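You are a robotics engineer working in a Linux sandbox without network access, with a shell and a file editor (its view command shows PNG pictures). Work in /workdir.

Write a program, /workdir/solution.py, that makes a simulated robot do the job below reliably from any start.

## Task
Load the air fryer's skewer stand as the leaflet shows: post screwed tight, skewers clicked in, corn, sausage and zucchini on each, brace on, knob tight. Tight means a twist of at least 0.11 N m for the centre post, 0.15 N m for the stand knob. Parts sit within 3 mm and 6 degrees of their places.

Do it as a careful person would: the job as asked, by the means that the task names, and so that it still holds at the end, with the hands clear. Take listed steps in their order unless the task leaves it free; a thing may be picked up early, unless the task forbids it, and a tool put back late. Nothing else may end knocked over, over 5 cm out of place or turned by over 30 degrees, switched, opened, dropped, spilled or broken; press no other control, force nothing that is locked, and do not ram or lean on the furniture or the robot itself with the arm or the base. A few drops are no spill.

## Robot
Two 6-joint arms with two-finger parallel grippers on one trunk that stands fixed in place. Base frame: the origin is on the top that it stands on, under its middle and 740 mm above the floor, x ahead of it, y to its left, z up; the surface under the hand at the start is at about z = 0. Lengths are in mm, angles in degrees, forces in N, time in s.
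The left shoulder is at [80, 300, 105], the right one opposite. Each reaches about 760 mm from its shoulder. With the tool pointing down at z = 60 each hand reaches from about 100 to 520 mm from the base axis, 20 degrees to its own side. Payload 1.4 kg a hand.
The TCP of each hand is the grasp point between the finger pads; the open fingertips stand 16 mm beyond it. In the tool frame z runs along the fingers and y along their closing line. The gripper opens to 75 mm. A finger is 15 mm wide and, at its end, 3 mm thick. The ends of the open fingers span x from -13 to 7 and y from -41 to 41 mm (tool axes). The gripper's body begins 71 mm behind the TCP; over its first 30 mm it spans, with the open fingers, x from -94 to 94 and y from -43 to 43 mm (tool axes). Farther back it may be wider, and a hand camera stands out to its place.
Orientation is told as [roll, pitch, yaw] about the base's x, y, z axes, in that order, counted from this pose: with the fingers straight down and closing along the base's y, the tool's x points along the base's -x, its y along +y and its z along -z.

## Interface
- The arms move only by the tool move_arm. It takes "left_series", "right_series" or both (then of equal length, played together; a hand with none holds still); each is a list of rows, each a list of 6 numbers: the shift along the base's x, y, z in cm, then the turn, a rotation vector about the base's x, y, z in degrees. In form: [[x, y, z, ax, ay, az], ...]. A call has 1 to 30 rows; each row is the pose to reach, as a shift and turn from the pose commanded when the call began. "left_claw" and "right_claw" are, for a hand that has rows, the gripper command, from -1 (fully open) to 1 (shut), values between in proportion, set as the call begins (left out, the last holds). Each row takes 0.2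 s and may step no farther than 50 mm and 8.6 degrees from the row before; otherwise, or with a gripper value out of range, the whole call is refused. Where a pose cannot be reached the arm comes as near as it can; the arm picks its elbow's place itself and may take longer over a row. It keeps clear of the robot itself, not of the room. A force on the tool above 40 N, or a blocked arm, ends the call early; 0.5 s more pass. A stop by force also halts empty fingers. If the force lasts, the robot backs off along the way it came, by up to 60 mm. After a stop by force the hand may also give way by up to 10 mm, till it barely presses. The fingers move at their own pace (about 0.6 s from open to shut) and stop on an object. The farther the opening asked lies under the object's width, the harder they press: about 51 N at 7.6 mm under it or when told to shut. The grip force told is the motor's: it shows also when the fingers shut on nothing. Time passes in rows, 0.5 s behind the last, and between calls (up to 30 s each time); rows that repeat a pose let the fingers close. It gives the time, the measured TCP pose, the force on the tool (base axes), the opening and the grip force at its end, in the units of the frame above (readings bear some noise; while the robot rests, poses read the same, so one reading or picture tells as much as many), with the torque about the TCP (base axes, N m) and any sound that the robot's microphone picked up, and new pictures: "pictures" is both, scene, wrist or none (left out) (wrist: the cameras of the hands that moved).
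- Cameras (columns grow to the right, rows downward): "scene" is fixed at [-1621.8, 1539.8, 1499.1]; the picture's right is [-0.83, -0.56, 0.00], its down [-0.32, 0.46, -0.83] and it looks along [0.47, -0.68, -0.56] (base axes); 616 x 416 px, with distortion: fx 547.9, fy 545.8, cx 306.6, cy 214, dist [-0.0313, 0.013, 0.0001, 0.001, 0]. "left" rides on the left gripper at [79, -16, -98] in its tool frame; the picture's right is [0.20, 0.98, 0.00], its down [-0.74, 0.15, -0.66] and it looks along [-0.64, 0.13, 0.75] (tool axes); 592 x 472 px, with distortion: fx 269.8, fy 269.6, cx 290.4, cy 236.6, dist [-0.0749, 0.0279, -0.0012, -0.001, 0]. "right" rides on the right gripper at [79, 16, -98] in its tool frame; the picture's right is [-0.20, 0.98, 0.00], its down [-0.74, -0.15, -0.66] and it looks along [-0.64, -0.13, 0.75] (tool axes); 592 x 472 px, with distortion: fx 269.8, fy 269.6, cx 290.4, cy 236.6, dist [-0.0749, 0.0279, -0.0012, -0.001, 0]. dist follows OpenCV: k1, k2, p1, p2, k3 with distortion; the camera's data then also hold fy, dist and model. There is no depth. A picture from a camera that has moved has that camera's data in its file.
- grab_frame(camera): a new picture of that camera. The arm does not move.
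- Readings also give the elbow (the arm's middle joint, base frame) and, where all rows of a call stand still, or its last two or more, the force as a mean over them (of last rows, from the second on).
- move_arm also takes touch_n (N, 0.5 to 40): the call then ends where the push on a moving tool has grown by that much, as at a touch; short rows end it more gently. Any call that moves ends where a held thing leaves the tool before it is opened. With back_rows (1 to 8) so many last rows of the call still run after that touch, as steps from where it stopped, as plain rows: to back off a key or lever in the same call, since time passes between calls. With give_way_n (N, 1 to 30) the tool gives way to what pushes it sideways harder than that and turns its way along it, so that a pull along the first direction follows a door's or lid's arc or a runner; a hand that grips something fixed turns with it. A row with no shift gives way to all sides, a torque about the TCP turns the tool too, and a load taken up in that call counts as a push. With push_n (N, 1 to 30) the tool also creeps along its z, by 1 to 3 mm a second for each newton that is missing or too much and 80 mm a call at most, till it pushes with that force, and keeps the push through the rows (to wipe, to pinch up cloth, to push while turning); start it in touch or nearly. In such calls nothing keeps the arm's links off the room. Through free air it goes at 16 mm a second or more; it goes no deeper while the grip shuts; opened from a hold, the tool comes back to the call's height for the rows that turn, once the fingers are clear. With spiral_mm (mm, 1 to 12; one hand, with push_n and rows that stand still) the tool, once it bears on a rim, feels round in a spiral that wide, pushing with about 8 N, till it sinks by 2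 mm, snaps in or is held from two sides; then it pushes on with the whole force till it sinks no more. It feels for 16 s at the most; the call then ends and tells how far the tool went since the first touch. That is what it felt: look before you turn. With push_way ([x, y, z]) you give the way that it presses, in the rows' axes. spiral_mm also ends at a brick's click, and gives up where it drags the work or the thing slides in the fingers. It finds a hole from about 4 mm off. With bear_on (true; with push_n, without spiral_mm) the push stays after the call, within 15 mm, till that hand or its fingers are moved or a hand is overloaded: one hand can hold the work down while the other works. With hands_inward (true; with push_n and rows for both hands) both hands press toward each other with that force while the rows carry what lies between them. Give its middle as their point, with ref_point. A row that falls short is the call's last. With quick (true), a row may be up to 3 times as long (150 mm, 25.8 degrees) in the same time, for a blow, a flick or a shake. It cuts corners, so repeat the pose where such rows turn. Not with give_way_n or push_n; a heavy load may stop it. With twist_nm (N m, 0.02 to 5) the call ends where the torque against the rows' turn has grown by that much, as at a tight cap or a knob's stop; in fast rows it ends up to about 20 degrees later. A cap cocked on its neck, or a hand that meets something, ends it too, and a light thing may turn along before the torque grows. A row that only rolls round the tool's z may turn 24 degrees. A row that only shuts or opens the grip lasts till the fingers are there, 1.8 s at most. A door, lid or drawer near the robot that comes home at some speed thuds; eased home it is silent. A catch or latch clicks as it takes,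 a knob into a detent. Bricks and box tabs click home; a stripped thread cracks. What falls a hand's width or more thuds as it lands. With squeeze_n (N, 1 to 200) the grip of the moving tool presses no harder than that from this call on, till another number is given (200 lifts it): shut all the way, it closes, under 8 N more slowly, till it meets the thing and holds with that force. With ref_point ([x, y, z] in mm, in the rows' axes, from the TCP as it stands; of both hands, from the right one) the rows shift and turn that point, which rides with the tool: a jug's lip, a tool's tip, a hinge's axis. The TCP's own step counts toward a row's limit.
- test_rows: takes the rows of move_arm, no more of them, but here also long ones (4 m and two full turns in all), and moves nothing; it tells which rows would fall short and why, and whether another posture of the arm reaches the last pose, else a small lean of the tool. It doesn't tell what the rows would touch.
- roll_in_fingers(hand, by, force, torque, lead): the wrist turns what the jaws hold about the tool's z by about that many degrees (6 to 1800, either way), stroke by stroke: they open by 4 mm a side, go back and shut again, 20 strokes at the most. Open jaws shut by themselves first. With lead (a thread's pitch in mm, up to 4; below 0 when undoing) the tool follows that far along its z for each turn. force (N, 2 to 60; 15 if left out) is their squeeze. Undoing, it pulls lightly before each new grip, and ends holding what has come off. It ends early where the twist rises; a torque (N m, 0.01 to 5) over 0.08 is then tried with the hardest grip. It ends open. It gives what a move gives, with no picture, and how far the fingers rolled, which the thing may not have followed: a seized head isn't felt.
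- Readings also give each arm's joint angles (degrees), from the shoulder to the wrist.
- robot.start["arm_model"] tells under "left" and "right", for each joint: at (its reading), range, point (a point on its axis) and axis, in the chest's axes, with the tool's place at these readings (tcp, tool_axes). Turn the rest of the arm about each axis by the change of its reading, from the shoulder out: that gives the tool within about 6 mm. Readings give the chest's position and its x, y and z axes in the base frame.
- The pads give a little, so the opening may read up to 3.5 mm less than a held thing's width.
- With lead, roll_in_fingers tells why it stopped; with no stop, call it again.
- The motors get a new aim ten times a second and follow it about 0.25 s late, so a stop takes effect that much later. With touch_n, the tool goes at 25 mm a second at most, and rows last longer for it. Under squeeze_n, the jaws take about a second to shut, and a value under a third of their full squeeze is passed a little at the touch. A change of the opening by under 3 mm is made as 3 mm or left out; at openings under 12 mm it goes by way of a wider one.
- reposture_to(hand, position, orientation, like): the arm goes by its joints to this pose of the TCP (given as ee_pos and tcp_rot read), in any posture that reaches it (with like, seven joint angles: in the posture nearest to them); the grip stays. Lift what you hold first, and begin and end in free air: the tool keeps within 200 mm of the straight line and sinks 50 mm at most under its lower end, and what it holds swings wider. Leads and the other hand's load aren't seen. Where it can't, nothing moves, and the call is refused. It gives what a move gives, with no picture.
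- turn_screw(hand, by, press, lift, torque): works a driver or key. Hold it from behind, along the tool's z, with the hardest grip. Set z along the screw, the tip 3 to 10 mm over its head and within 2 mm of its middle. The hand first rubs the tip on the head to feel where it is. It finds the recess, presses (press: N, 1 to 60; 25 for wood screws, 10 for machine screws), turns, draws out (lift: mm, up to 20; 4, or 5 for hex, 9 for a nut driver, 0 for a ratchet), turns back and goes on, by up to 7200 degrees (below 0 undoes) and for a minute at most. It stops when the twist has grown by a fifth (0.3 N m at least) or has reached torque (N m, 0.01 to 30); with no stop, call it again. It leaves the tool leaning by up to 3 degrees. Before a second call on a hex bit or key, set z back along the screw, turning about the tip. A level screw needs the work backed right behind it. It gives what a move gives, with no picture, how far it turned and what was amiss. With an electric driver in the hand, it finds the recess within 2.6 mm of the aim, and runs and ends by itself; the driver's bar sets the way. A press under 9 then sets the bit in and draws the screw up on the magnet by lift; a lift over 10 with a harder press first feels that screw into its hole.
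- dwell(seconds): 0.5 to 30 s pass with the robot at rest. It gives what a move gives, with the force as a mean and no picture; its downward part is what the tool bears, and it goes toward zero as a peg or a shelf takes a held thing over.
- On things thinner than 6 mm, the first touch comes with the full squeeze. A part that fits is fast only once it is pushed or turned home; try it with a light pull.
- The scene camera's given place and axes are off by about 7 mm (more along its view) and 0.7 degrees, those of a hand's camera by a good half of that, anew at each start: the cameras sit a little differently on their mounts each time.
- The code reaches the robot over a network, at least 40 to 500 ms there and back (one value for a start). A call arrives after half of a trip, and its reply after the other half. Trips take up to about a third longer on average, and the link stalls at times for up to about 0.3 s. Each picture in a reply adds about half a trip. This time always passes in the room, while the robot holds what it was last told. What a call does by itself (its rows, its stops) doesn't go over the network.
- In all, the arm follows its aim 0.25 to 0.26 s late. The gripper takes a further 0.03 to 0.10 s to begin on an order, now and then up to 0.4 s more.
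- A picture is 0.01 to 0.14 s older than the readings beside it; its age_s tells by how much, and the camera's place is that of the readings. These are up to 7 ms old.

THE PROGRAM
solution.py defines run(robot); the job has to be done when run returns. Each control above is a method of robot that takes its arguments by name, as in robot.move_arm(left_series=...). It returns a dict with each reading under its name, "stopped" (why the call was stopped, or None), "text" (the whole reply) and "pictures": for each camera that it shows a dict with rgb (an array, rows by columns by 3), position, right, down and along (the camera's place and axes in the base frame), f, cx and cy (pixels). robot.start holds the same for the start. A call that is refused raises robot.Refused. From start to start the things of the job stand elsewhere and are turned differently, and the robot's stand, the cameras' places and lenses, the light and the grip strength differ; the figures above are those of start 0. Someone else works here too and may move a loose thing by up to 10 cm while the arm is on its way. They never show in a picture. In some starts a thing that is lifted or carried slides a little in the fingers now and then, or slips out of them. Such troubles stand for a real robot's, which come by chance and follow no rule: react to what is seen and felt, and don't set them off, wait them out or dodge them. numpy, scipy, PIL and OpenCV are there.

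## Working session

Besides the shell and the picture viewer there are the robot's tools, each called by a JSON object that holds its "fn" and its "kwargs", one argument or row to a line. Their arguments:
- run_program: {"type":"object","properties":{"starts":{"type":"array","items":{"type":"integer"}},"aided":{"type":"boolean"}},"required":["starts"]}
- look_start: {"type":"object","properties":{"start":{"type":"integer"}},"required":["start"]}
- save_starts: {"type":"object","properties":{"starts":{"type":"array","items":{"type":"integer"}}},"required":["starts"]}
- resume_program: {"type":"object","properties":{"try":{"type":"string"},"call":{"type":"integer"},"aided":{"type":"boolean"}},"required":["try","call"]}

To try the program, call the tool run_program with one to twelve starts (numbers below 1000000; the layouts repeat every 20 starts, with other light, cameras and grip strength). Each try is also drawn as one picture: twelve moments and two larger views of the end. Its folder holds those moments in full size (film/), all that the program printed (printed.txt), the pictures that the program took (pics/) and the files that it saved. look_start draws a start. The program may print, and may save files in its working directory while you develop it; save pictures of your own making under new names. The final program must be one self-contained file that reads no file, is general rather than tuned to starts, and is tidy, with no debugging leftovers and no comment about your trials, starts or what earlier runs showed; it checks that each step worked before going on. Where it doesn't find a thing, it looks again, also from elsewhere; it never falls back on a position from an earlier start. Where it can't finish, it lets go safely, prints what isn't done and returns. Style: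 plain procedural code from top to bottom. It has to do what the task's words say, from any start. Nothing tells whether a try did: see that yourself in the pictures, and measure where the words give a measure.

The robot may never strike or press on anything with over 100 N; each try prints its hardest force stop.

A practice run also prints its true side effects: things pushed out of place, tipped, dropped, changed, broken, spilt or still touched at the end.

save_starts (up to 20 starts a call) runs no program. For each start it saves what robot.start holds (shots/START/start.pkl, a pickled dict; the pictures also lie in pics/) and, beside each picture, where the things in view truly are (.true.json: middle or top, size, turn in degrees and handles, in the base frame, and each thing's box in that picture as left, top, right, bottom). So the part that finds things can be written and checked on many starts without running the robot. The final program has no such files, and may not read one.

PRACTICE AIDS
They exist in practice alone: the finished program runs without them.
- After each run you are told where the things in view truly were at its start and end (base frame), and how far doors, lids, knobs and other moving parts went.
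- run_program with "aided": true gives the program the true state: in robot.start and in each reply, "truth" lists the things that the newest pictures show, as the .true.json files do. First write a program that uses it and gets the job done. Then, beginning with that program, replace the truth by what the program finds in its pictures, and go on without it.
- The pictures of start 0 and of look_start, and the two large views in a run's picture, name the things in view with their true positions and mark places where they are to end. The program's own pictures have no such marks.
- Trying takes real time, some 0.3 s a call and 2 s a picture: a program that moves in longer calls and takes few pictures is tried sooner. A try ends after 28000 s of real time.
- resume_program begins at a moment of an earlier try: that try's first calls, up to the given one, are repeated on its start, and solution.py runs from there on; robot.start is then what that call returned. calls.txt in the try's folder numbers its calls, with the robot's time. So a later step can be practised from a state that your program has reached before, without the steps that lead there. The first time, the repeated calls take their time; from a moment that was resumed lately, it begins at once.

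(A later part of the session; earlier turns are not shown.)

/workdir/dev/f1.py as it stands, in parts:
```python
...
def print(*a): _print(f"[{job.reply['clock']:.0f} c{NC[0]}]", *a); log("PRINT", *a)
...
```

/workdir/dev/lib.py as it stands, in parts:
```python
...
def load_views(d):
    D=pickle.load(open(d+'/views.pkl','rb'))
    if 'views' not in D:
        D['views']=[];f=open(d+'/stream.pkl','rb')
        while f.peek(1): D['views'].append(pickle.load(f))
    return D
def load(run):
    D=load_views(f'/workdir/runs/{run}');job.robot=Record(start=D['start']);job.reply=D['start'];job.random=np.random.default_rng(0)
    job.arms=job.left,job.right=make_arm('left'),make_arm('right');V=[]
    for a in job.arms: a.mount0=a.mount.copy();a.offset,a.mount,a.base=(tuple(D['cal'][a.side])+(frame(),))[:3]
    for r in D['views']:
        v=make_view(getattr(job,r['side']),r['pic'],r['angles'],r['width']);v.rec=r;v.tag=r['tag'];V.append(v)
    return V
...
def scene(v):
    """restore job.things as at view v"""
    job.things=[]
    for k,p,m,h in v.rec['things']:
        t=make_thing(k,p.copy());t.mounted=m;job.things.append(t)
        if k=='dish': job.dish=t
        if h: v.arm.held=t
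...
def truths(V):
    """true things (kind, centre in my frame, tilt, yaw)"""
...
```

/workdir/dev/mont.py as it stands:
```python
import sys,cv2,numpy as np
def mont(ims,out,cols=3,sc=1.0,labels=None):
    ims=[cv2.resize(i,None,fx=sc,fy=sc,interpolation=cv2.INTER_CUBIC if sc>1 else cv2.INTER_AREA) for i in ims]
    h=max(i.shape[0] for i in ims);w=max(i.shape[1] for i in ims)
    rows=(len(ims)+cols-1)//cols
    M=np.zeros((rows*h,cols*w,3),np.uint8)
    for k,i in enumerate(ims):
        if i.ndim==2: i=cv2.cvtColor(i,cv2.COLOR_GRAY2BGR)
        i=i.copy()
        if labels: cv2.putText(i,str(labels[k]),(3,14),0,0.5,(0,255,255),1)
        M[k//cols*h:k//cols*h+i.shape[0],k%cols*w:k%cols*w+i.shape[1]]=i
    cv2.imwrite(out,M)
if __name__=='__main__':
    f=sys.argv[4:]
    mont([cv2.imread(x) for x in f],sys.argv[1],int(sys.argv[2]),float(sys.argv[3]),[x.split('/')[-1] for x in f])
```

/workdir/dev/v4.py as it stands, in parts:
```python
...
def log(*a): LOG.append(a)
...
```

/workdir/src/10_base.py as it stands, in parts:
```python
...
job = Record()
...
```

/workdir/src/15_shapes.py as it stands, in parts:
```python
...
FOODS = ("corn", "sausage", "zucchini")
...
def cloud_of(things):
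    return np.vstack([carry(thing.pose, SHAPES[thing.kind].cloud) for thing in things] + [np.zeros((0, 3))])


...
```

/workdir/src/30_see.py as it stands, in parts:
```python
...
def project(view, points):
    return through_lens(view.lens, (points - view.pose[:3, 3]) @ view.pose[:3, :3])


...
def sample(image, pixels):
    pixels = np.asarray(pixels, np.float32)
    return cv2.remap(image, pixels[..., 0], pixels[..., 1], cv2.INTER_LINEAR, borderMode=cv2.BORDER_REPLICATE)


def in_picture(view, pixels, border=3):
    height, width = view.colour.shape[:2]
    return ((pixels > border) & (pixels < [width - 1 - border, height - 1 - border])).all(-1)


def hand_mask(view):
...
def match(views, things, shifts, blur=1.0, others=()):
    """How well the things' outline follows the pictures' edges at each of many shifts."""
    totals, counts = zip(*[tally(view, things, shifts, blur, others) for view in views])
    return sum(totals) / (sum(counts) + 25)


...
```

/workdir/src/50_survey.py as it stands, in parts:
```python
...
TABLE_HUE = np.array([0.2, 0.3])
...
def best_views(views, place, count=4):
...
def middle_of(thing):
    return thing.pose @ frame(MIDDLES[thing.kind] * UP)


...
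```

```bash
cd /workdir && cat dev/moved.py; python3 - <<'E'
import sys; sys.path.insert(0,'dev')
exec(open('dev/lib.py').read())
D=load_views('runs/025_start118')
for v in D['views'][:45]:
    d=[t for t in v['truth'] if t['name']=='drip dish']
    print(v['call'],v['side'],d[0]['centre'] if d else None,d[0]['yaw'] if d else None)
E
```

```text
import sys,pickle,glob,os,numpy as np
N={'skewer':3,'corn wheel':3,'sausage piece':3,'zucchini round':3}
for d in sys.argv[1:]:
    D=pickle.load(open(d+'/views.pkl','rb'));seen={}
    if 'views' not in D:
        D['views']=[];f=open(d+'/stream.pkl','rb')
        while f.peek(1): D['views'].append(pickle.load(f))
    for v in [dict(truth=D['start']['truth'],call=0,things=[])]+D['views']:
        dish=[t['centre'] for t in v['truth'] or [] if t['name']=='drip dish']
        if dish: seen['dish']=np.array(dish[0])
        held=[k for k,p,m,h in v['things'] if h]
        for t in v['truth'] or []:
            c=np.array(t['centre'])
            if t['name']!='drip dish' and (np.linalg.norm((c-seen.get('dish',0))[:2])<75 and c[2]>30 or held and c[2]>25 and 'skewer' not in t['name'] and 'post' not in t['name']): continue
            L=seen.setdefault(t['name'],[])
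            if not any(np.linalg.norm(np.array(o[1])-c)<4 for o in L): L.append((v['call'],t['centre'],t['tilt']))
    print(d,{n:L[N.get(n,1):] for n,L in seen.items() if n!='dish' and len(L)>N.get(n,1)})
7 left [265.0, 69.0, 9.0] -90.0
10 left [265.0, 69.0, 9.0] -90.0
14 left [265.0, 69.0, 9.0] -90.0
18 left [265.0, 69.0, 9.0] -90.0
21 left [265.0, 69.0, 9.0] -90.0
26 right [265.0, 69.0, 9.0] -90.0
29 right [265.0, 69.0, 9.0] -90.0
33 right [265.0, 69.0, 9.0] -90.0
36 right [265.0, 69.0, 9.0] -90.0
39 right [265.0, 69.0, 9.0] -90.0
42 right [265.0, 69.0, 9.0] -90.0
45 right [265.0, 69.0, 9.0] -90.0
48 right [265.0, 69.0, 9.0] -90.0
51 right [265.0, 69.0, 9.0] -90.0
54 right [265.0, 69.0, 9.0] -90.0
57 right [265.0, 69.0, 9.0] -90.0
60 right [265.0, 69.0, 9.0] -90.0
65 left [265.0, 69.0, 9.0] -90.0
68 left [265.0, 69.0, 9.0] -90.0
72 left [265.0, 69.0, 9.0] -90.0
75 left [265.0, 69.0, 9.0] -90.0
79 left [265.0, 69.0, 9.0] -90.0
82 left [265.0, 69.0, 9.0] -90.0
85 left [265.0, 69.0, 9.0] -90.0
88 left [205.0, 32.0, 9.0] -92.0
91 left [205.0, 32.0, 9.0] -92.0
94 left [205.0, 32.0, 9.0] -92.0
97 left [205.0, 32.0, 9.0] -92.0
100 left [205.0, 32.0, 9.0] -92.0
105 right [205.0, 32.0, 9.0] -92.0
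108 right [205.0, 32.0, 9.0] -92.0
111 right [205.0, 32.0, 9.0] -92.0
114 right [205.0, 32.0, 9.0] -92.0
117 right [205.0, 32.0, 9.0] -92.0
123 left [205.0, 32.0, 9.0] -92.0
134 left [205.0, 32.0, 9.0] -92.0
135 right [205.0, 32.0, 9.0] -92.0
145 right [205.0, 32.0, 9.0] -92.0
152 left [205.0, 32.0, 9.0] -92.0
162 right [205.0, 32.0, 9.0] -92.0
169 left [205.0, 32.0, 9.0] -92.0
189 left [205.0, 32.0, 9.0] -92.0
192 left [205.0, 32.0, 9.0] -92.0
197 right [205.0, 32.0, 9.0] -92.0
201 right [205.0, 32.0, 9.0] -92.0
```

```bash
cd /workdir && dev/L 025_start122 250 420 200 | head -90
```

```text
[625 c252] enter [-0.51 0. 3.32 -0.12 -0.26 0.3 ] F [3.7, -2.8, 1.9] w 3.1 g 51.2
[627 c253] push 6 [ 0.24 1.21 0.13 0.28 -0.36 -0.01] F [-3.9, 4.6, 2.2] w 3.1 g 51.1
[628 c254] !! move_arm None {'left hand out of reach, approached as far as the arm can': 'row 1 (row 1: the arm would meet the other arm; short by 9.0 mm and 1.0 degrees)'} []
[628 c254] push 11 [ 0.33 1.03 0.13 0.28 -0.36 0.09] F [2.5, -2.0, 6.6] w 3.1 g 51.0
[629 c255] !! move_arm None {'left hand out of reach, approached as far as the arm can': 'row 4 (row 4: the arm would meet the other arm; short by 6.0 mm and 1.0 degrees)'} []
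[629 c255] PRINT skewer: the skewer did not click in
[677 c273] held skewer 0.44 [340.91 -85.6 22. ] lean 3.2 h 62.9 | true [342. -87. 69.] z 21.0 tilt 3 yaw -35.0
[677 c273] slid skewer [ 0.74 -1.67 1.71 -5.14 -2.65 -0.06]
[677 c273] offset [ 2.28 10.84 13.76 -1.71 -2.4 -0.19] change [-10.05 -6.52 1.52 1.14 2.68 -0.47]
[689 c278] held skewer 0.61 [346.17 -93.2 17.89] lean 11.4 h 63.2 | true [352. -94. 66.] z 17.0 tilt 6 yaw -35.0
[689 c278] slid skewer [-1.07 1.88 -0.47 9.59 5.71 0.03]
[689 c278] offset [-3.25 3.14 10.16 10. 5.8 0.21] change [ 2.27 1.26 -5.24 0.04 -11.56 0.15]
[700 c283] held skewer 0.59 [353.76 -90.8 21.42] lean 5.9 h 62.8 | true [349. -92. 69.] z 20.0 tilt 6 yaw -35.0
[700 c283] slid skewer [ 0.28 -0.4 -0.12 -4.66 -2.48 -0.15]
[700 c283] offset [ 2.87 -2.42 12.46 -4.75 -2.88 -0.41] change [-1.48 -1.19 -2.56 -0.02 5.56 -0.37]
[712 c288] held skewer 0.59 [350.96 -93.82 25.47] lean 1.7 h 63.2 | true [351. -94. 73.] z 25.0 tilt 1 yaw -35.0
[712 c288] slid skewer [ 0.19 -0.62 0.09 -1.03 -0.69 0.04]
[712 c288] offset [-0.81 -1.58 17.03 -1.33 -0.61 0.02] change [ 0.66 1.38 1.86 -0.12 1.45 0.08]
[738 c295] enter [ 0.27 -0.18 4.8 -0.35 -0.12 0.21] F [-1.5, 1.8, -0.2] w 2.8 g 51.3
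[739 c296] !! move_arm None {'left hand out of reach, approached as far as the arm can': 'row 3 (row 3: the arm would meet the other arm; short by 3.0 mm and 1.0 degrees)'} []
[739 c296] push 6 [-0.66 1.38 0.79 0.02 -0.33 0.12] F [0.9, -1.0, 2.0] w 2.8 g 51.0
[741 c297] !! move_arm None {'left hand out of reach, approached as far as the arm can': 'row 4 (row 4: the arm would meet the other arm; short by 4.0 mm and 1.0 degrees)'} []
[741 c297] PRINT skewer: the skewer did not click in
[787 c315] held skewer 0.63 [340.26 -86.99 27.03] lean 2.3 h 63.4 | true [342. -89. 75.] z 27.0 tilt 2 yaw -35.0
[787 c315] slid skewer [ 0.32 -0.88 -0.28 -0.08 0.22 -0.01]
[787 c315] offset [ 0.35 10.75 18.82 2.37 0.3 0.03] change [-6.23 -5.16 5.77 0.88 -2.2 -0.29]
[799 c320] held skewer 0.66 [349.04 -90.71 17.54] lean 0.6 h 63.5 | true [349. -92. 66.] z 17.0 tilt 1 yaw -35.0
[799 c320] slid skewer [-0.04 0.02 0.02 -0.49 -0.07 -0.05]
[799 c320] offset [ 0.34 1.48 9.07 0.12 -0.33 0.21] change [-2.97 -0.68 -5.29 0.39 0.06 0.1 ]
[810 c325] held skewer 0.68 [351.25 -92.25 21.7 ] lean 1.3 h 63.2 | true [350. -94. 70.] z 21.0 tilt 1 yaw -35.0
[810 c325] slid skewer [ 0.13 -0.46 0.12 -0.95 -0.48 -0.03]
[810 c325] offset [-0.7 -0.78 13.12 -1. -0.43 -0.09] change [-0.99 0.93 -1.69 -0.15 1.08 -0.03]
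[836 c332] enter [-1.23 -0.01 3.32 0.04 -0.01 0.32] F [1.4, -2.4, 0.5] w 2.8 g 51.4
[838 c333] push 6 [-1.46 0.75 -0.16 0.39 -0.04 -0.23] F [0.4, 0.2, 5.1] w 2.8 g 51.1
[839 c334] push 11 [-0.93 0.97 -1.09 -0.1 0.01 -0. ] F [-5.2, 6.7, 7.9] w 2.8 g 51.2
[841 c335] !! move_arm None {'heard': 'snap'} []
[841 c335] push 16 [-1.06 1.92 -2.67 0.14 -0.18 0.08] F [2.1, -2.4, 16.8] w 2.8 g 50.6
[847 c339] inspect skewer 0.68 0.47 -0.03 [349.29 -91.43 7.71] lean 0.3 h -6.8 | true [350. -93. 56.] z 8.0 tilt 0 yaw -35.0
[866 c345] plan left skewer 12.6 tilt 20 of 217
[866 c346] seen skewer 0.71 0.53 [380. 187.69 13.38] lean 0.2 h -0.0 | true [379. 187. 61.] z 13.0 tilt 0 yaw -90.0
[875 c350] gripped F [-0.4, -0.5, 0.1] w 2.8 g 50.7
[888 c357] held skewer 0.61 [277.19 -38.9 45.68] lean 0.6 h 43.0 | true [276. -38. 94.] z 45.0 tilt 1 yaw -45.0
[888 c357] slid skewer [0.66 0.39 1.38 0. 0. 0.06]
[888 c357] offset [-0.44 1.27 37.43 -0.49 0.08 -0.18] change [ 6.44 0.87 21.5 -0.05 0.5 -0.17]
[893 c360] held skewer 0.5 [278.05 -39.81 23.01] lean 0.1 h 43.4 | true [277. -39. 71.] z 23.0 tilt 1 yaw -44.0
[893 c360] slid skewer [-0.5 -0.24 0.01 0. -0. 0.07]
[893 c360] offset [-1.03 0.21 14.76 0.12 0. 0.21] change [-0.04 1.04 -0.25 0.05 -0.12 0.21]
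[918 c367] enter [-0.31 -0.06 2.68 -0.09 -0.07 0.24] F [0.5, -1.5, 0.4] w 2.8 g 50.9
[920 c368] push 6 [ 0.46 0.71 0.35 0.01 -0.1 -0.06] F [-1.6, 0.4, 5.0] w 2.8 g 50.7
[922 c369] push 11 [ 0.15 1.34 -0.11 -0.08 -0.09 -0.16] F [-0.9, 1.3, 9.2] w 2.8 g 50.9
[924 c370] !! move_arm None {'heard': 'snap'} []
[924 c370] push 16 [ 1.85 1.78 -1.86 0.14 -0.69 -0.05] F [-2.9, 0.9, 13.1] w 2.8 g 51.1
[931 c374] inspect skewer 0.7 0.52 2.35 [277.08 -38.39 10.73] lean 0.3 h -6.7 | true [277. -39. 56.] z 8.0 tilt 0 yaw -44.0
[944 c379] plan left skewer 13.8 tilt 20 of 150
[944 c380] seen skewer 0.59 0.49 [380.64 145.32 13.17] lean 0.2 h -0.0 | true [377. 143. 61.] z 13.0 tilt 0 yaw -90.0
[953 c384] gripped F [-1.2, 0.4, 1.4] w 2.8 g 50.6
[966 c391] held skewer 0.64 [ 267.22 -130.14 47.44] lean 1.1 h -16.9 | true [ 266. -131. 95.] z 47.0 tilt 1 yaw -108.0
[966 c391] slid skewer [-1.75 -0.26 2.38 -0. 0. 0.06]
[966 c391] offset [ 0.43 -2.76 39.4 -0.69 -0.93 -0.11] change [ 8.59 2.49 22.77 -0.68 0.93 0.14]
[978 c396] held skewer 0.75 [ 268.2 -126.39 21.91] lean 0.4 h -16.6 | true [ 267. -127. 70.] z 22.0 tilt 1 yaw -108.0
[978 c396] slid skewer [ 0.98 0.09 -0.77 0. 0.01 -0.01]
[978 c396] offset [ 0.16 1.53 13.78 0.14 0.27 0.06] change [-0.09 -1.42 -1.27 0.16 -0.27 0. ]
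[996 c401] enter [ 0.47 -0.05 4.3 -0.14 -0.14 0.07] F [-2.8, 5.0, -1.6] w 2.8 g 50.9
[998 c402] push 6 [-0.81 0.53 0.14 0.14 0.37 -0.05] F [-1.9, 5.2, 0.4] w 2.8 g 51.1
[1000 c403] push 11 [-1.45 0.39 -0.85 0.23 0.28 -0.01] F [-2.5, 3.1, 9.7] w 2.8 g 50.7
[1002 c404] !! move_arm None {'heard': 'snap'} []
[1002 c404] push 16 [-1.59 0.81 -2.69 0.04 0.17 0.03] F [-0.4, 0.0, 15.3] w 2.8 g 50.7
[1010 c408] inspect skewer 0.68 0.47 1.49 [ 265.33 -126.94 8.93] lean 0.2 h -6.8 | true [ 266. -129. 56.] z 8.0 tilt 0 yaw -110.0
[1029 c414] plan right corn 14.3 tilt 10 of 423
[1029 c415] seen corn 0.76 0.63 [ 321.19 -394.2 10.57] lean 0.1 h -0.0 | true [ 322. -390. 19.] z 10.0 tilt 0 yaw 82.0
[1038 c419] gripped F [-1.2, -0.1, 0.3] w 43.4 g 5.5
```

```bash
cd /workdir && dev/L 025_start114 268 305 200; dev/L 025_start114 535 550 200 | grep -E "held|slid"; dev/L 025_start122 625 640 200 | grep -E "held|slid"
```

```text
[612 c269] held skewer 0.61 [289.55 47.5 43.91] lean 0.7 h 33.6 | true [289. 48. 92.] z 44.0 tilt 1 yaw -58.0
[612 c269] slid skewer [0.66 0.59 0.36 0.01 0. 0.05]
[612 c269] offset [-0.07 1.33 36.11 -0.47 0.26 -0.26] change [ 5.81 -0.18 20.34 -0.41 0.42 -0.13]
[623 c274] held skewer 0.6 [290.91 45.14 22.64] lean 0.4 h 33.9 | true [291. 46. 71.] z 23.0 tilt 0 yaw -58.0
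[623 c274] slid skewer [-0.29 -0.18 0.03 0. 0. 0.04]
[623 c274] offset [ 0.42 -1.12 14.6 -0.17 -0.15 0.15] change [ 0.83 -0.13 -0.74 0.16 0.2 0.1 ]
[648 c281] enter [-0.4 -1.25 12.64 -0.39 0.02 0.28] F [-0.6, -0.1, 8.0] w 2.8 g 59.6
[651 c284] held skewer 0.45 [286.96 49.87 14.7 ] lean 0.1 h 34.6 | true [290. 47. 58.] z 10.0 tilt 0 yaw -61.0
[651 c284] slid skewer [-1.83 5.71 -6.82 0. 0. 0.56]
[651 c284] offset [-2.08 4.33 6.46 0.18 -0. 0.69] change [-7.11 1.26 -6.54 0.26 -0.17 0.64]
[662 c289] held skewer 0.55 [299.61 42.58 18.26] lean 1.3 h 34.1 | true [297. 43. 67.] z 18.0 tilt 1 yaw -62.0
[662 c289] slid skewer [ 1.84 -4.83 -4.96 0. -0. -0.02]
[662 c289] offset [ 4.49 -8.91 10.33 -0.89 -0.43 0.1 ] change [ 6.37 -2.72 -7.48 0.3 0.95 -0.01]
[673 c294] held skewer 0.57 [291.2 47.6 23.51] lean 0.3 h 34.2 | true [291. 48. 72.] z 24.0 tilt 0 yaw -61.0
[673 c294] slid skewer [-0.05 0.07 0.33 -0. 0. 0.01]
[673 c294] offset [ 1.58 0.17 15.53 -0.12 -0.06 0.38] change [ 0.16 -1.54 0.51 0.17 0.13 0.34]
[691 c299] enter [-0.26 0.44 0.88 -0. -0.14 0.21] F [-0.9, 1.3, 0.3] w 2.8 g 59.7
[693 c300] push 6 [-0.43 0.39 0.21 -0.02 -0.05 -0.22] F [0.5, -0.3, 5.5] w 2.9 g 60.1
[694 c301] push 11 [-1.35 0.66 -0.2 -0.02 -0.05 -0.12] F [-0.7, -0.1, 9.7] w 2.9 g 59.9
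[696 c302] !! move_arm None {'heard': 'snap'} []
[696 c302] push 16 [-0.66 1.47 -2.01 0.09 -0.13 -0.08] F [-0.2, -1.0, 13.8] w 2.9 g 59.7
[1271 c541] held sausage 0.61 [294.33 -44.51 130.2 ] lean 0.6 h 24.6 | true [295. -44. 137.] z 128.0 tilt 1 yaw -113.0
[1271 c541] slid sausage [-1.57 -0.45 4.54 -0.19 0.31 -0.12]
[1282 c546] held sausage 0.71 [294.99 -44.08 110.67] lean 0.7 h 24.0 | true [294. -43. 118.] z 108.0 tilt 1 yaw -113.0
[1282 c546] slid sausage [ 0.01 -0.07 -0.17 -0.07 0.11 -0.01]
[1580 c630] held zucchini 0.63 [350.53 -95.94 123.36] lean 0.6 h 53.1 | true [352. -96. 131.] z 122.0 tilt 0 yaw -43.0
[1580 c630] slid zucchini [-1.42 0.47 4.31 -0.14 -0.26 -0.01]
[1592 c635] held zucchini 0.61 [348.95 -92.25 110.78] lean 0.5 h 53.0 | true [350. -92. 118.] z 109.0 tilt 1 yaw -43.0
[1592 c635] slid zucchini [-0.08 0.05 0.15 -0.09 -0.17 -0.02]
```

```bash
cd /workdir && grep PRINT runs/025_start115/log.txt; dev/L 025_start115 0 99999 200 | grep -B6 -A1 "PRINT corn" | head -60
```

```text
[956 c385] PRINT corn: the fingers missed the corn
[1105 c453] PRINT corn: the corn is not where it was
[1275 c532] PRINT corn: the fingers missed the corn
[2168 c907] PRINT zucchini: the zucchini did not go in
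[2870 c1175] PRINT The skewer stand is loaded.
[913 c369] enter [ 0.77 -0.25 66.77 -0.02 -0.16 -0.12] F [1.2, 1.6, -0.1] w 42.6 g 6.0
[921 c371] down [-0.16 -0.43 0.8 -0.03 -0.15 -0.12] F [1.0, 1.0, 3.0] w 42.6 g 5.4
[926 c374] inspect corn 0.8 0.58 0.84 [297.7 -79.04 31.14] lean 0.1 h -2.3 | true [296. -78. 39.] z 30.0 tilt 0 yaw 59.0
[944 c379] plan right corn 14.3 tilt 10 of 306
[944 c380] seen corn 0.32 0.51 [ 389.7 -454.3 -1.37] lean 0.1 h 0.0 | true [ 308. -451. 9.] z 0.0 tilt 0 yaw 22.0
[954 c384] gripped F [-0.6, 0.0, 0.1] w 36.8 g 6.0
[956 c385] PRINT corn: the fingers missed the corn
[979 c396] inspect corn 0.5 0.22 61.99 [221.66 -31.78 94.23] lean 0.4 h -1.8 | true [296. -78. 39.] z 30.0 tilt 0 yaw 59.0
[1105 c452] plan right corn 14.8 tilt 10 of 126
[1105 c453] seen corn 0.2 0.1 [217.77 -27.66 30.44] lean 0.0 h -1.9 | true [300. -79. 39.] z 30.0 tilt 0 yaw 59.0
[1105 c453] PRINT corn: the corn is not where it was
[1134 c464] inspect corn 0.49 0.05 37.21 [220.8 -29.3 66.97] lean 0.5 h -1.9 | true [300. -79. 39.] z 30.0 tilt 0 yaw 59.0
[1263 c526] plan right corn 14.3 tilt 10 of 306
[1263 c527] seen corn 0.32 0.52 [ 389.35 -453.44 -0.28] lean 0.1 h -0.0 | true [ 312. -450. 9.] z 0.0 tilt 0 yaw 22.0
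[1273 c531] gripped F [-1.2, 0.2, 0.5] w 36.6 g 8.1
[1275 c532] PRINT corn: the fingers missed the corn
[1300 c543] inspect corn 0.24 0.04 20.16 [219.56 -29.19 51.48] lean 0.3 h -2.1 | true [298. -77. 39.] z 30.0 tilt 0 yaw 59.0
```

```bash
cd /workdir/runs/025_start115 && grep -E "SURVEY|found" log.txt | grep -E "c(1[0-9][0-9]|4[0-9][0-9]|5[0-9][0-9]|6[0-9][0-9])\]" | grep -E "corn|zucch" | cut -c1-170 | head -70; python3 ../../dev/mont.py /workdir/pics/m.png 3 0.8 s0380_seen.jpg s0396_inspect.jpg s0464_inspect.jpg ../025_start114/s0283_held.jpg ../025_start114/s0284_held.jpg ../025_start114/s0289_held.jpg
```

```text
[256 c125] found corn 0.74 [ 312. -456.    9.] 0
[256 c125] found corn 0.6 [ 389. -452.    9.] 0
[256 c125] found corn 0.77 [ 277. -333.   19.] 0
[256 c125] found zucchini 0.75 [ 328. -211.   19.] 0
[256 c125] found zucchini 0.77 [ 197. -305.   19.] 0
[256 c125] found zucchini 0.48 [ 330. -205.   19.] 0
[256 c125] found zucchini 0.55 [ 202. -311.   19.] 0
[256 c125]   SURVEY corn 0.77 [ 277. -333.   10.] lean 0 | true [ 275. -330.   19.] z 10.0 tilt 0 yaw 20.0
[256 c125]   SURVEY corn 0.74 [ 312. -456.    0.] lean 0 | true [ 308. -451.    9.] z 0.0 tilt 0 yaw 22.0
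[256 c125]   SURVEY corn 0.6 [ 389. -452.    0.] lean 0 | true [ 308. -451.    9.] z 0.0 tilt 0 yaw 22.0
[256 c125]   SURVEY zucchini 0.77 [ 197. -305.   10.] lean 0 | true [ 196. -303.   19.] z 10.0 tilt 0 yaw -70.0
[256 c125]   SURVEY zucchini 0.75 [ 328. -211.   10.] lean 0 | true [ 327. -209.   19.] z 10.0 tilt 0 yaw -82.0
[1070 c447] found corn 0.69 [ 311. -454.    9.] 0
[1070 c447] found zucchini 0.64 [ 388. -452.    9.] 0
[1070 c447] found zucchini 0.75 [ 328. -210.   19.] 0
[1070 c447] found zucchini 0.76 [ 198. -305.   19.] 0
[1070 c447]   SURVEY corn 0.22 [221.66 -31.78  94.23] lean 0 | true [300. -79.  39.] z 30.0 tilt 0 yaw 59.0
[1070 c447]   SURVEY corn 0.69 [ 311. -454.    0.] lean 0 | true [ 315. -452.    9.] z 0.0 tilt 0 yaw 22.0
[1070 c447]   SURVEY zucchini 0.76 [ 198. -305.   10.] lean 0 | true [ 202. -306.   19.] z 10.0 tilt 0 yaw -70.0
[1070 c447]   SURVEY zucchini 0.75 [ 328. -210.   10.] lean 0 | true [ 332. -210.   19.] z 10.0 tilt 0 yaw -82.0
[1070 c447]   SURVEY zucchini 0.64 [ 388. -452.    0.] lean 0 | true [ 389. -449.    9.] z 0.0 tilt 0 yaw -103.0
[1232 c521] found corn 0.75 [ 313. -456.    9.] 0
[1232 c521] found corn 0.6 [ 388. -453.    9.] 0
[1232 c521] found zucchini 0.73 [ 328. -210.   19.] 0
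[1232 c521] found zucchini 0.74 [ 198. -305.   19.] 0
[1232 c521] found zucchini 0.49 [ 329. -205.   19.] 0
[1232 c521] found zucchini 0.66 [ 201. -305.   19.] 0
[1232 c521]   SURVEY corn 0.75 [ 313. -456.    0.] lean 0 | true [ 312. -450.    9.] z 0.0 tilt 0 yaw 22.0
[1232 c521]   SURVEY corn 0.6 [ 388. -453.    0.] lean 0 | true [ 312. -450.    9.] z 0.0 tilt 0 yaw 22.0
[1232 c521]   SURVEY zucchini 0.74 [ 198. -305.   10.] lean 0 | true [ 199. -303.   19.] z 10.0 tilt 0 yaw -70.0
[1232 c521]   SURVEY zucchini 0.73 [ 328. -210.   10.] lean 0 | true [ 329. -207.   19.] z 10.0 tilt 0 yaw -82.0
[1451 c614] found corn 0.75 [ 312. -455.    9.] 0
[1451 c614] found corn 0.76 [ 200. -235.   19.] 0
[1451 c614] found zucchini 0.76 [ 329. -210.   19.] 0
[1451 c614] found zucchini 0.71 [ 387. -453.    9.] 0
[1451 c614] found zucchini 0.75 [ 198. -306.   19.] 0
[1451 c614]   SURVEY corn 0.76 [ 200. -235.   10.] lean 0 | true [ 199. -232.   19.] z 10.0 tilt 0 yaw -84.0
[1451 c614]   SURVEY corn 0.75 [ 312. -455.    0.] lean 0 | true [ 310. -451.    9.] z 0.0 tilt 0 yaw 22.0
[1451 c614]   SURVEY zucchini 0.76 [ 329. -210.   10.] lean 0 | true [ 328. -209.   19.] z 10.0 tilt 0 yaw -82.0
[1451 c614]   SURVEY zucchini 0.75 [ 198. -306.   10.] lean 0 | true [ 198. -304.   19.] z 10.0 tilt 0 yaw -70.0
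[1451 c614]   SURVEY zucchini 0.71 [ 387. -453.    0.] lean 0 | true [ 385. -448.    9.] z 0.0 tilt 0 yaw -103.0
```

View /workdir/pics/m.png

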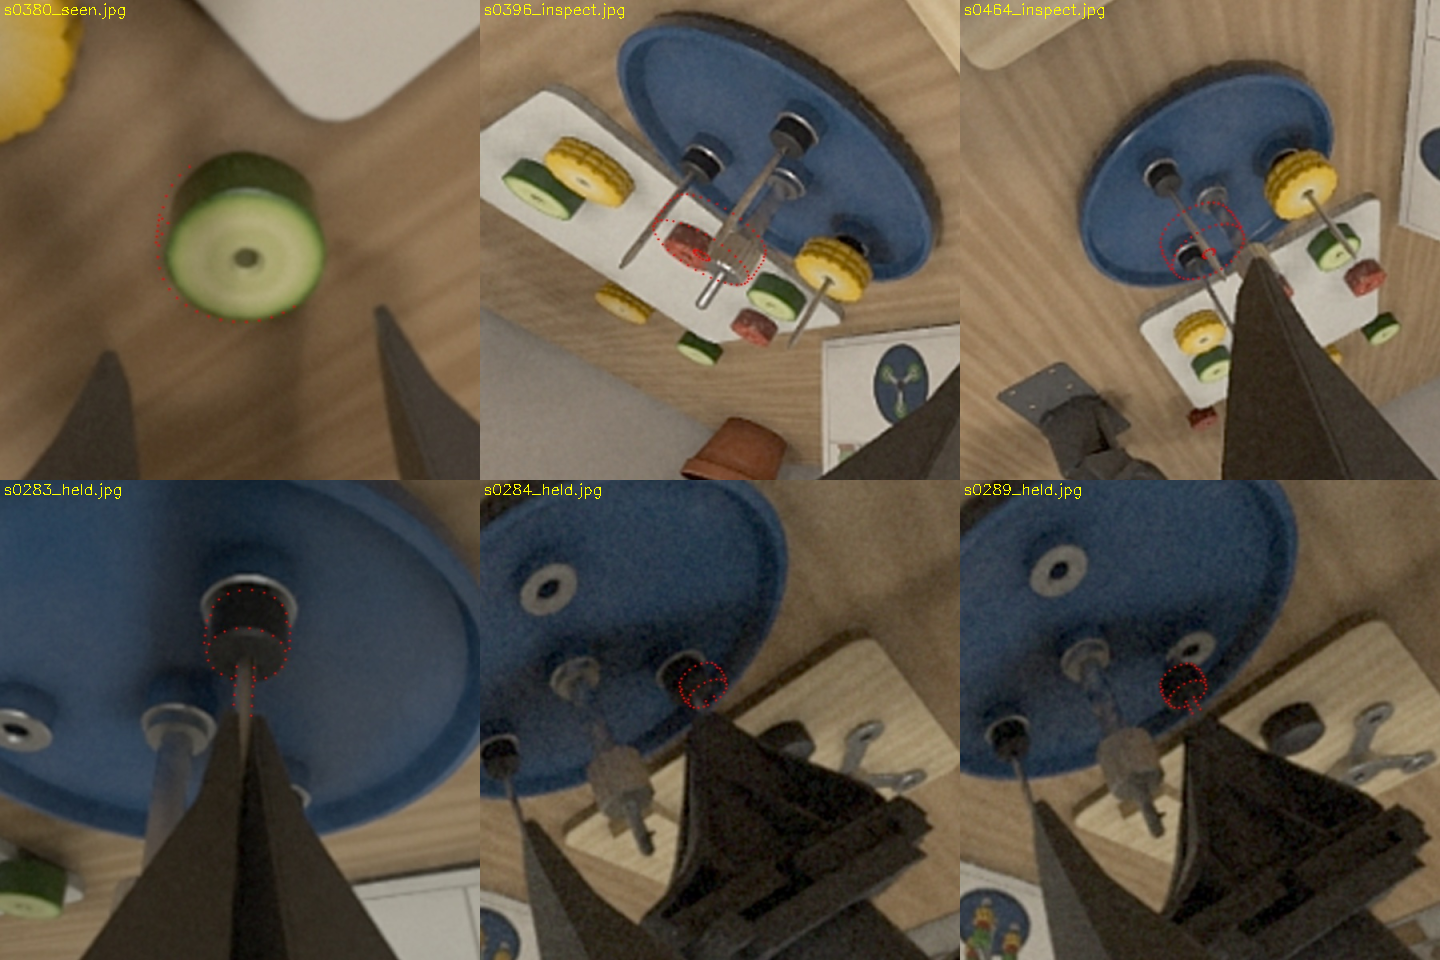

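```bash
cd /workdir && dev/L 025_start115 820 950 170 | grep -v -E "slid|offset"
```

```text
[1981 c820] held zucchini 0.66 [297.41 -75.65 108.95] lean 0.4 h 58.0 | true [298. -76. 117.] z 108.0 tilt 1 yaw -45.0
[2005 c827] !! move_arm None {'right hand out of reach, approached as far as the arm can': 'row 7 (row 7: the arm would meet the other arm; short by 4.0 mm and 1.0 degree
[2005 c827] enter [ 2.02 0.05 37.16 0.01 -0.67 0.22] F [0.2, -0.2, -0.2] w 36.6 g 8.1
[2006 c828] !! move_arm None {'right hand out of reach, approached as far as the arm can': 'row 1 (row 1: the arm would meet the other arm; short by 9.0 mm and 2.0 degree
[2006 c830] held zucchini 0.65 [298.19 -75.69 103.08] lean 0.8 h 58.1 | true [298. -76. 112.] z 102.0 tilt 0 yaw -45.0
[2013 c834] held zucchini 0.65 [300.1 -77.13 108.66] lean 0.5 h 58.0 | true [300. -77. 117.] z 108.0 tilt 1 yaw -45.0
[2038 c841] !! move_arm None {'right hand out of reach, approached as far as the arm can': 'row 9 (row 9: the arm would meet the other arm; short by 4.0 mm and 1.0 degree
[2038 c842] !! move_arm None {'right hand out of reach, approached as far as the arm can': 'row 1 (row 1: the arm would meet the other arm; short by 11.0 mm and 2.0 degre
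[2038 c842] enter [ 1.13 -2.28 36.58 0.06 -0.59 0.07] F [-1.4, -1.6, -0.7] w 36.6 g 8.2
[2039 c843] !! move_arm None {'right hand out of reach, approached as far as the arm can': 'row 1 (row 1: the arm would meet the other arm; short by 8.0 mm and 2.0 degree
[2039 c845] held zucchini 0.63 [299.91 -77.83 102.36] lean 0.7 h 57.9 | true [300. -78. 111.] z 102.0 tilt 0 yaw -45.0
[2041 c846] !! move_arm None {'right hand out of reach, approached as far as the arm can': 'row 2 (row 2: the arm would meet the other arm; short by 3.0 mm and 1.0 degree
[2042 c847] !! move_arm None {'right hand out of reach, approached as far as the arm can': 'row 2 (row 2: the arm would meet the other arm; short by 3.0 mm and 1.0 degree
[2046 c850] held zucchini 0.66 [298.48 -75.18 107.31] lean 0.9 h 57.7 | true [299. -76. 116.] z 106.0 tilt 1 yaw -45.0
[2062 c855] !! move_arm None {'right hand out of reach, approached as far as the arm can': 'row 2 (row 2: the arm would meet the other arm; short by 3.0 mm and 1.0 degree
[2063 c856] !! move_arm None {'right hand out of reach, approached as far as the arm can': 'row 2 (row 2: the arm would meet the other arm; short by 4.0 mm and 1.0 degree
[2064 c857] !! move_arm None {'right hand out of reach, approached as far as the arm can': 'row 1 (row 1: the arm would meet the other arm; short by 4.0 mm and 1.0 degree
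[2064 c857] enter [ 2.22 0.52 40.25 0.08 0.29 0.02] F [-2.3, -1.9, -1.3] w 36.6 g 7.7
[2064 c858] !! move_arm None {'right hand out of reach, approached as far as the arm can': 'row 1 (row 1: the arm would meet the other arm; short by 12.0 mm and 1.0 degre
[2064 c860] held zucchini 0.69 [297.85 -75.05 105.95] lean 0.3 h 58.1 | true [297. -75. 115.] z 105.0 tilt 1 yaw -45.0
[2077 c864] !! move_arm None {'right hand out of reach, approached as far as the arm can': 'row 2 (row 2: the arm would meet the other arm; short by 3.0 mm and 1.0 degree
[2078 c865] !! move_arm None {'right hand out of reach, approached as far as the arm can': 'row 2 (row 2: the arm would meet the other arm; short by 5.0 mm and 2.0 degree
[2079 c866] !! move_arm None {'right hand out of reach, approached as far as the arm can': 'row 1 (row 1: the arm would meet the other arm; short by 3.0 mm and 0.0 degree
[2080 c867] !! move_arm None {'right hand out of reach, approached as far as the arm can': 'row 1 (row 1: the arm would meet the other arm; short by 6.0 mm and 2.0 degree
[2080 c867] enter [ 3.32 2.39 42.55 -0.03 -0.35 -0.11] F [-0.4, -0.8, -0.4] w 36.6 g 8.7
[2080 c868] !! move_arm None {'right hand out of reach, approached as far as the arm can': 'row 1 (row 1: the arm would meet the other arm; short by 15.0 mm and 2.0 degre
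[2080 c870] held zucchini 0.61 [297.22 -73.48 108.35] lean 0.5 h 57.8 | true [298. -74. 117.] z 108.0 tilt 0 yaw -45.0
[2082 c871] !! move_arm None {'right hand out of reach, approached as far as the arm can': 'row 2 (row 2: the arm would meet the other arm; short by 4.0 mm and 1.0 degree
[2089 c875] held zucchini 0.67 [293.07 -78.52 107.89] lean 0.4 h 58.2 | true [293. -79. 116.] z 107.0 tilt 1 yaw -45.0
[2105 c880] !! move_arm None {'right hand out of reach, approached as far as the arm can': 'row 1 (row 1: the arm would meet the other arm; short by 3.0 mm and 1.0 degree
[2105 c880] enter [-1.52 2.58 40.15 -0.38 0.08 -0.06] F [-0.5, -2.1, -1.2] w 36.6 g 8.9
[2106 c881] !! move_arm None {'right hand out of reach, approached as far as the arm can': 'row 1 (row 1: the arm would meet the other arm; short by 12.0 mm and 1.0 degre
[2106 c883] held zucchini 0.7 [294.38 -77.34 106.55] lean 0.5 h 57.9 | true [294. -78. 115.] z 106.0 tilt 1 yaw -45.0
[2130 c890] !! move_arm None {'right hand out of reach, approached as far as the arm can': 'row 7 (row 7: the arm would meet the other arm; short by 4.0 mm and 1.0 degree
[2130 c890] enter [-2.17 -0.22 37.17 -0.11 -0.42 0.16] F [-1.8, -1.4, -1.3] w 36.6 g 8.6
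[2130 c891] !! move_arm None {'right hand out of reach, approached as far as the arm can': 'row 1 (row 1: the arm would meet the other arm; short by 9.0 mm and 2.0 degree
[2130 c893] held zucchini 0.65 [296.31 -78.81 102.95] lean 0.5 h 58.2 | true [296. -79. 112.] z 102.0 tilt 1 yaw -45.0
[2142 c898] held zucchini 0.65 [298.69 -79.48 107.98] lean 0.3 h 57.9 | true [298. -79. 117.] z 107.0 tilt 1 yaw -45.0
[2166 c905] !! move_arm None {'right hand out of reach, approached as far as the arm can': 'row 9 (row 9: the arm would meet the other arm; short by 4.0 mm and 1.0 degree
[2167 c906] !! move_arm None {'right hand out of reach, approached as far as the arm can': 'row 1 (row 1: the arm would meet the other arm; short by 10.0 mm and 2.0 degre
[2167 c906] enter [-1.25 -1.27 36.54 0.07 -0.51 0.24] F [0.4, 0.5, 0.7] w 36.6 g 8.6
[2168 c907] !! move_arm None {'right hand out of reach, approached as far as the arm can': 'row 1 (row 1: the arm would meet the other arm; short by 7.0 mm and 2.0 degree
[2168 c907] PRINT zucchini: the zucchini did not go in
[2171 c909] !! move_arm None {'left hand out of reach, approached as far as the arm can': 'row 1 (row 1: the arm would meet the other arm; short by 5.0 mm and 0.0 degrees
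[2212 c927] held zucchini 0.6 [294.44 -82.09 120.98] lean 0.8 h 58.1 | true [294. -83. 130.] z 120.0 tilt 2 yaw -45.0
[2224 c932] held zucchini 0.62 [297.62 -77.35 109.1 ] lean 0.7 h 58.0 | true [297. -77. 118.] z 108.0 tilt 2 yaw -45.0
[2250 c939] enter [ 0.5 -0.55 30.21 -0.17 0.17 -0.22] F [1.8, 2.4, 1.9] w 36.6 g 8.2
[2255 c941] down [-0.73 0.55 3.46 0.04 -0.52 0.08] F [0.7, 0.4, 5.8] w 36.6 g 8.2
[2259 c944] inspect zucchini 0.63 0.49 -3.13 [298.14 -77.49 62.75] lean 0.2 h -2.3 | true [296. -78. 75.] z 66.0 tilt 0 yaw -45.0
[2275 c950] plan right zucchini 12.0 tilt 10 of 248
```

```bash
cd /workdir && cat dev/v4.py; cat > dev/col1.py <<'E'
import sys; sys.path.insert(0,'dev')
exec(open('dev/lib.py').read())
for d in sys.argv[1:]:
    run=os.path.basename(d); V=load(run)
    first=[k for k,v in enumerate(V) if any(t[0]=='corn' for t in v.rec['things'])]
    if not first: continue
    k=min(first[0]+11,len(V)-1); S=V[:k]
    T=truths(S); scene(V[k])
    wood={}
    for a in job.arms:
        ch=np.vstack([-np.diff(np.log(v.colour[::8,::8]+6),axis=2).reshape(-1,2) for v in S[:14] if v.arm is a])
        wood[a.side]=np.median(ch[np.abs(ch.sum(1)-0.65)<0.3],axis=0)
    out={}
    for t in job.things:
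        if t.kind in FOODS:
            c=middle_of(t)[:3,3]; tr=min([x for x in T if x.kind in FOODS],key=lambda x:np.linalg.norm(x.centre-c))
            if np.linalg.norm(tr.centre-c)>12: continue
            tones=[]
            for v in best_views(S,c):
                p=cloud_of([t]); p=c+(p-c)*0.85
                px=project(v,p); ok=in_picture(v,px)&(sample(hand_mask(v),px[None])[0]<.5)
                col=sample(v.colour,px[None])[0][ok]
                tones.append(TABLE_HUE-np.diff(np.log(col+6),axis=1)-wood[v.arm.side])
            m=np.median(np.vstack(tones),axis=0)
            out.setdefault(tr.kind,[]).append(f"{np.degrees(np.arctan2(m[1],m[0])):.0f}/{np.hypot(*m):.2f}")
    print(run,wood['left'],wood['right'],{k[0]:' '.join(v) for k,v in sorted(out.items())})
E
python3 dev/col1.py runs/024_start* runs/025_start*
```

```text
exec(open('/workdir/dev/lib.py').read())
LOG=[]
def log(*a): LOG.append(a)
verbose='-v' in sys.argv
for s in [int(a) for a in sys.argv[1:] if a!='-v']:
    V=load(RUNS[s]);T=truths(V);S=[v for v in V if v.tag=='scan'];t0=time.time();LOG.clear()
    job.plinths = [grid(40, 100, 0, step=20) + arm.points[0] * [1, 1, 0] for arm in job.arms]
    read_table(S);out=[];errs=[]
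    for t in T:
        if t.kind not in COUNTS: continue
        c=t.centre-(turn([0,0,t.yaw])@[13,0,0] if t.kind=='brace' else 0)
        C=[(np.linalg.norm((carry(o.pose,[0,0,SHAPES[o.kind].height/2])-c)[:2]),o) for o in known(t.kind)]
        if not C or min(C,key=lambda x:x[0])[0]>24: out.append(f'MISS {t.kind} {t.centre.round()}');continue
        d,o=min(C,key=lambda x:x[0]);dz=(carry(o.pose,[0,0,SHAPES[o.kind].height/2])-c)[2];errs.append([d,dz])
        if abs(lean(o.pose)-t.tilt)>4 or abs(dz)>4: out.append(f'{t.kind} lean {lean(o.pose):.0f}/{t.tilt} dz {dz:.0f}')
    acc=[o for o in job.things if o.kind in COUNTS];rej=[a for a in LOG if not any(np.linalg.norm(a[3]-middle_of(o)[:3,3])<10 for o in known(a[1]))]
    print(s,round(time.time()-t0),'n',len(acc),'min',[(o.kind,round(float(o.score),2)) for o in sorted(acc,key=lambda o:o.score)[:3]],'rej',[(a[1],float(a[2]),a[4]) for a in sorted(rej,key=lambda a:-a[2])[:2]],np.abs(errs).max(0).round(1),out,flush=True)
    if verbose:
        for a in LOG: print('  ',*a)
import resource;print('mem',resource.getrusage(resource.RUSAGE_SELF).ru_maxrss//1024)
024_start100 [0.26 0.31] [0.25 0.31] {'c': '74/0.72 77/1.04 78/1.21', 's': '14/0.57 17/0.65 17/0.58', 'z': '103/0.41 101/0.40 99/0.46'}
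024_start101 [0.22 0.33] [0.25 0.35] {'c': '77/0.95 77/0.94 77/1.13', 's': '18/0.62 17/0.64 23/0.76', 'z': '102/0.43 97/0.52 98/0.50'}
024_start102 [0.24 0.34] [0.25 0.36] {'c': '77/0.87 77/0.90 77/1.06', 's': '16/0.67 19/0.62 24/0.77', 'z': '102/0.46 102/0.44 95/0.51'}
024_start103 [0.21 0.34] [0.2  0.31] {'c': '75/0.79 76/0.88 76/1.01', 's': '15/0.63 16/0.63 15/0.51', 'z': '105/0.38 101/0.45 98/0.47'}
024_start105 [0.23 0.31] [0.22 0.31] {'c': '76/0.90 77/0.96 77/0.90', 's': '15/0.56 19/0.66 24/0.81', 'z': '103/0.41 101/0.44 102/0.50'}
024_start108 [0.25 0.37] [0.26 0.36] {'c': '75/0.89 77/1.14 76/0.90', 's': '23/0.69 20/0.64 22/0.71', 'z': '100/0.46 100/0.46 98/0.49'}
024_start110 [0.25 0.33] [0.24 0.36] {'c': '76/0.84 77/0.91 78/1.05', 's': '17/0.63 16/0.62 17/0.64', 'z': '100/0.45 102/0.42 101/0.45'}
024_start112 [0.2  0.28] [0.2  0.27] {'c': '77/0.86 76/0.83 79/1.21', 's': '16/0.65 15/0.66 22/0.76', 'z': '103/0.48 101/0.50 103/0.45'}
025_start113 [0.23 0.37] [0.25 0.37] {'c': '76/0.92 76/0.94 77/0.99', 's': '17/0.66 22/0.69 25/0.79', 'z': '98/0.49 95/0.55 98/0.52'}
025_start114 [0.2  0.34] [0.23 0.37] {'c': '75/0.76 77/0.96 76/0.93', 's': '14/0.56 17/0.63 23/0.70', 'z': '101/0.46 101/0.47 98/0.52'}
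025_start115 [0.23 0.33] [0.27 0.36] {'c': '76/0.85 77/1.05', 's': '15/0.55 17/0.63 24/0.75', 'z': '93/0.57 102/0.42 101/0.43'}
025_start116 [0.24 0.35] [0.28 0.36] {'c': '76/0.87 76/0.93 76/0.86', 's': '14/0.55 21/0.67 24/0.80', 'z': '98/0.50 97/0.52 96/0.47'}
025_start117 [0.23 0.36] [0.27 0.37] {'c': '76/0.95 75/0.90 75/1.00', 's': '19/0.66 25/0.81 24/0.74', 'z': '98/0.44 99/0.47 95/0.51'}
025_start118 [0.23 0.33] [0.11 0.3 ] {'s': '76/0.81'}
025_start119 [0.21 0.34] [0.22 0.35] {'c': '76/0.93 75/0.82 77/1.19', 's': '19/0.69 23/0.79 19/0.69', 'z': '102/0.42 100/0.49 98/0.55'}
025_start122 [0.22 0.34] [0.19 0.33] {'c': '77/0.85 77/0.98 76/0.90', 's': '14/0.58 18/0.56 18/0.67', 'z': '101/0.44 103/0.40 97/0.51'}
```

```bash
cd /workdir && python3 - <<'E'
import re,glob,numpy as np
for d in sorted(glob.glob('runs/02[145]_start*')):
    out=[];first=True
    for l in open(d+'/log.txt'):
        if 'gripped' in l: first=True
        m=re.match(r'\[(\d+) c(\d+)\] slid (\w+) \[(.*)\]',l)
        if m:
            v=np.array(m[4].split(),float)
            if abs(v[2])>(2.9 if first else 1.5) or abs(v[5])>2 : out.append(f"{m[3]}@{m[2]}{'F' if first else ''} {v[:3].round(1)}")
            first=False
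    print(d[5:],out)
E
dev/L 025_start113 400 415 220;  dev/L 025_start117 368 378 220; grep -n "left the tool" runs/025_start11[37]/log.txt | cut -c1-400
```

```text
021_start100 []
021_start101 []
021_start102 []
021_start103 []
021_start104 []
021_start105 []
021_start106 []
021_start107 []
021_start108 []
021_start109 []
021_start110 []
021_start111 []
024_start100 []
024_start101 []
024_start102 []
024_start103 []
024_start105 []
024_start108 []
024_start110 []
024_start112 []
025_start113 ['sausage@570F [-1.2  1.7  4. ]']
025_start114 ['skewer@284 [-1.8  5.7 -6.8]', 'skewer@289 [ 1.8 -4.8 -5. ]', 'sausage@541F [-1.6 -0.4  4.5]', 'zucchini@645F [-1.4  0.1  4.1]']
025_start115 ['skewer@285F [-0.1  0.6  4.2]', 'zucchini@802F [-1.   0.6  3.3]', 'zucchini@963F [-0.6  0.   3. ]']
025_start116 ['skewer@281 [ 0.  -0.5  1.8]', 'zucchini@619F [-0.6 -0.7  3.4]']
025_start117 ['zucchini@659F [-1.4  0.1  3.2]']
025_start118 []
025_start119 ['sausage@491F [-0.6  1.5  3.1]', 'zucchini@559F [-2.4 -0.   3.3]', 'zucchini@594F [-0.4 -0.   3. ]', 'brace@705 [-1.8  0.9  1.5]']
025_start122 ['skewer@273 [ 0.7 -1.7  1.7]', 'corn@462F [-0.   2.2  3.1]', 'zucchini@630F [-1.4  0.5  4.3]']
[964 c400] gripped F [0.9, 0.8, -0.5] w 43.2 g 4.5
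[981 c408] held corn 0.61 [286.76 37.97 131.1 ] lean 1.0 h 92.5 | true [288. 36. 139.] z 129.0 tilt 1 yaw -40.0
[981 c408] slid corn [-1.28 0.11 2.67 0.02 0.13 -0.02]
[981 c408] offset [ -1.91 -4.9 100.57 -0.56 -1.07 -0.84] change [ 2.06 4.93 21.5 -0.71 1.07 -0.73]
[993 c411] !! move_arm stopped in row 12 (right hand): the held thing left the tool; the commanded pose is now the measured one {'stopped in row 12 (right hand)': 'the held thing left the tool; the commanded pose is now 
[993 c413] held corn 0.25 [278.85 34.38 111.99] lean 0.3 h 92.6 | true [283. 37. 39.] z 30.0 tilt 0 yaw -44.0
[993 c413] PRINT corn: the corn is not seen in the fingers
[1008 c369] plan right corn 10.5 tilt 20 of 153
[1008 c370] seen corn 0.64 0.47 [262.76 -91.69 10.29] lean 0.0 h -0.0 | true [260. -92. 19.] z 10.0 tilt 0 yaw -84.0
[1019 c374] gripped F [0.6, -0.2, -0.3] w 43.5 g 10.1
[1023 c375] !! move_arm stopped in row 9 (right hand): the held thing left the tool; the commanded pose is now the measured one {'stopped in row 9 (right hand)': 'the held thing left the tool; the commanded pose is now t
[1023 c375] PRINT corn: the corn did not come up
runs/025_start113/log.txt:255:[993 c411]   !! move_arm stopped in row 12 (right hand): the held thing left the tool; the commanded pose is now the measured one {'stopped in row 12 (right hand)': 'the held thing left the tool; the commanded pose is now the measured one'} []
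runs/025_start117/log.txt:228:[1023 c375]   !! move_arm stopped in row 9 (right hand): the held thing left the tool; the commanded pose is now the measured one {'stopped in row 9 (right hand)': 'the held thing left the tool; the commanded pose is now the measured one'} []
```

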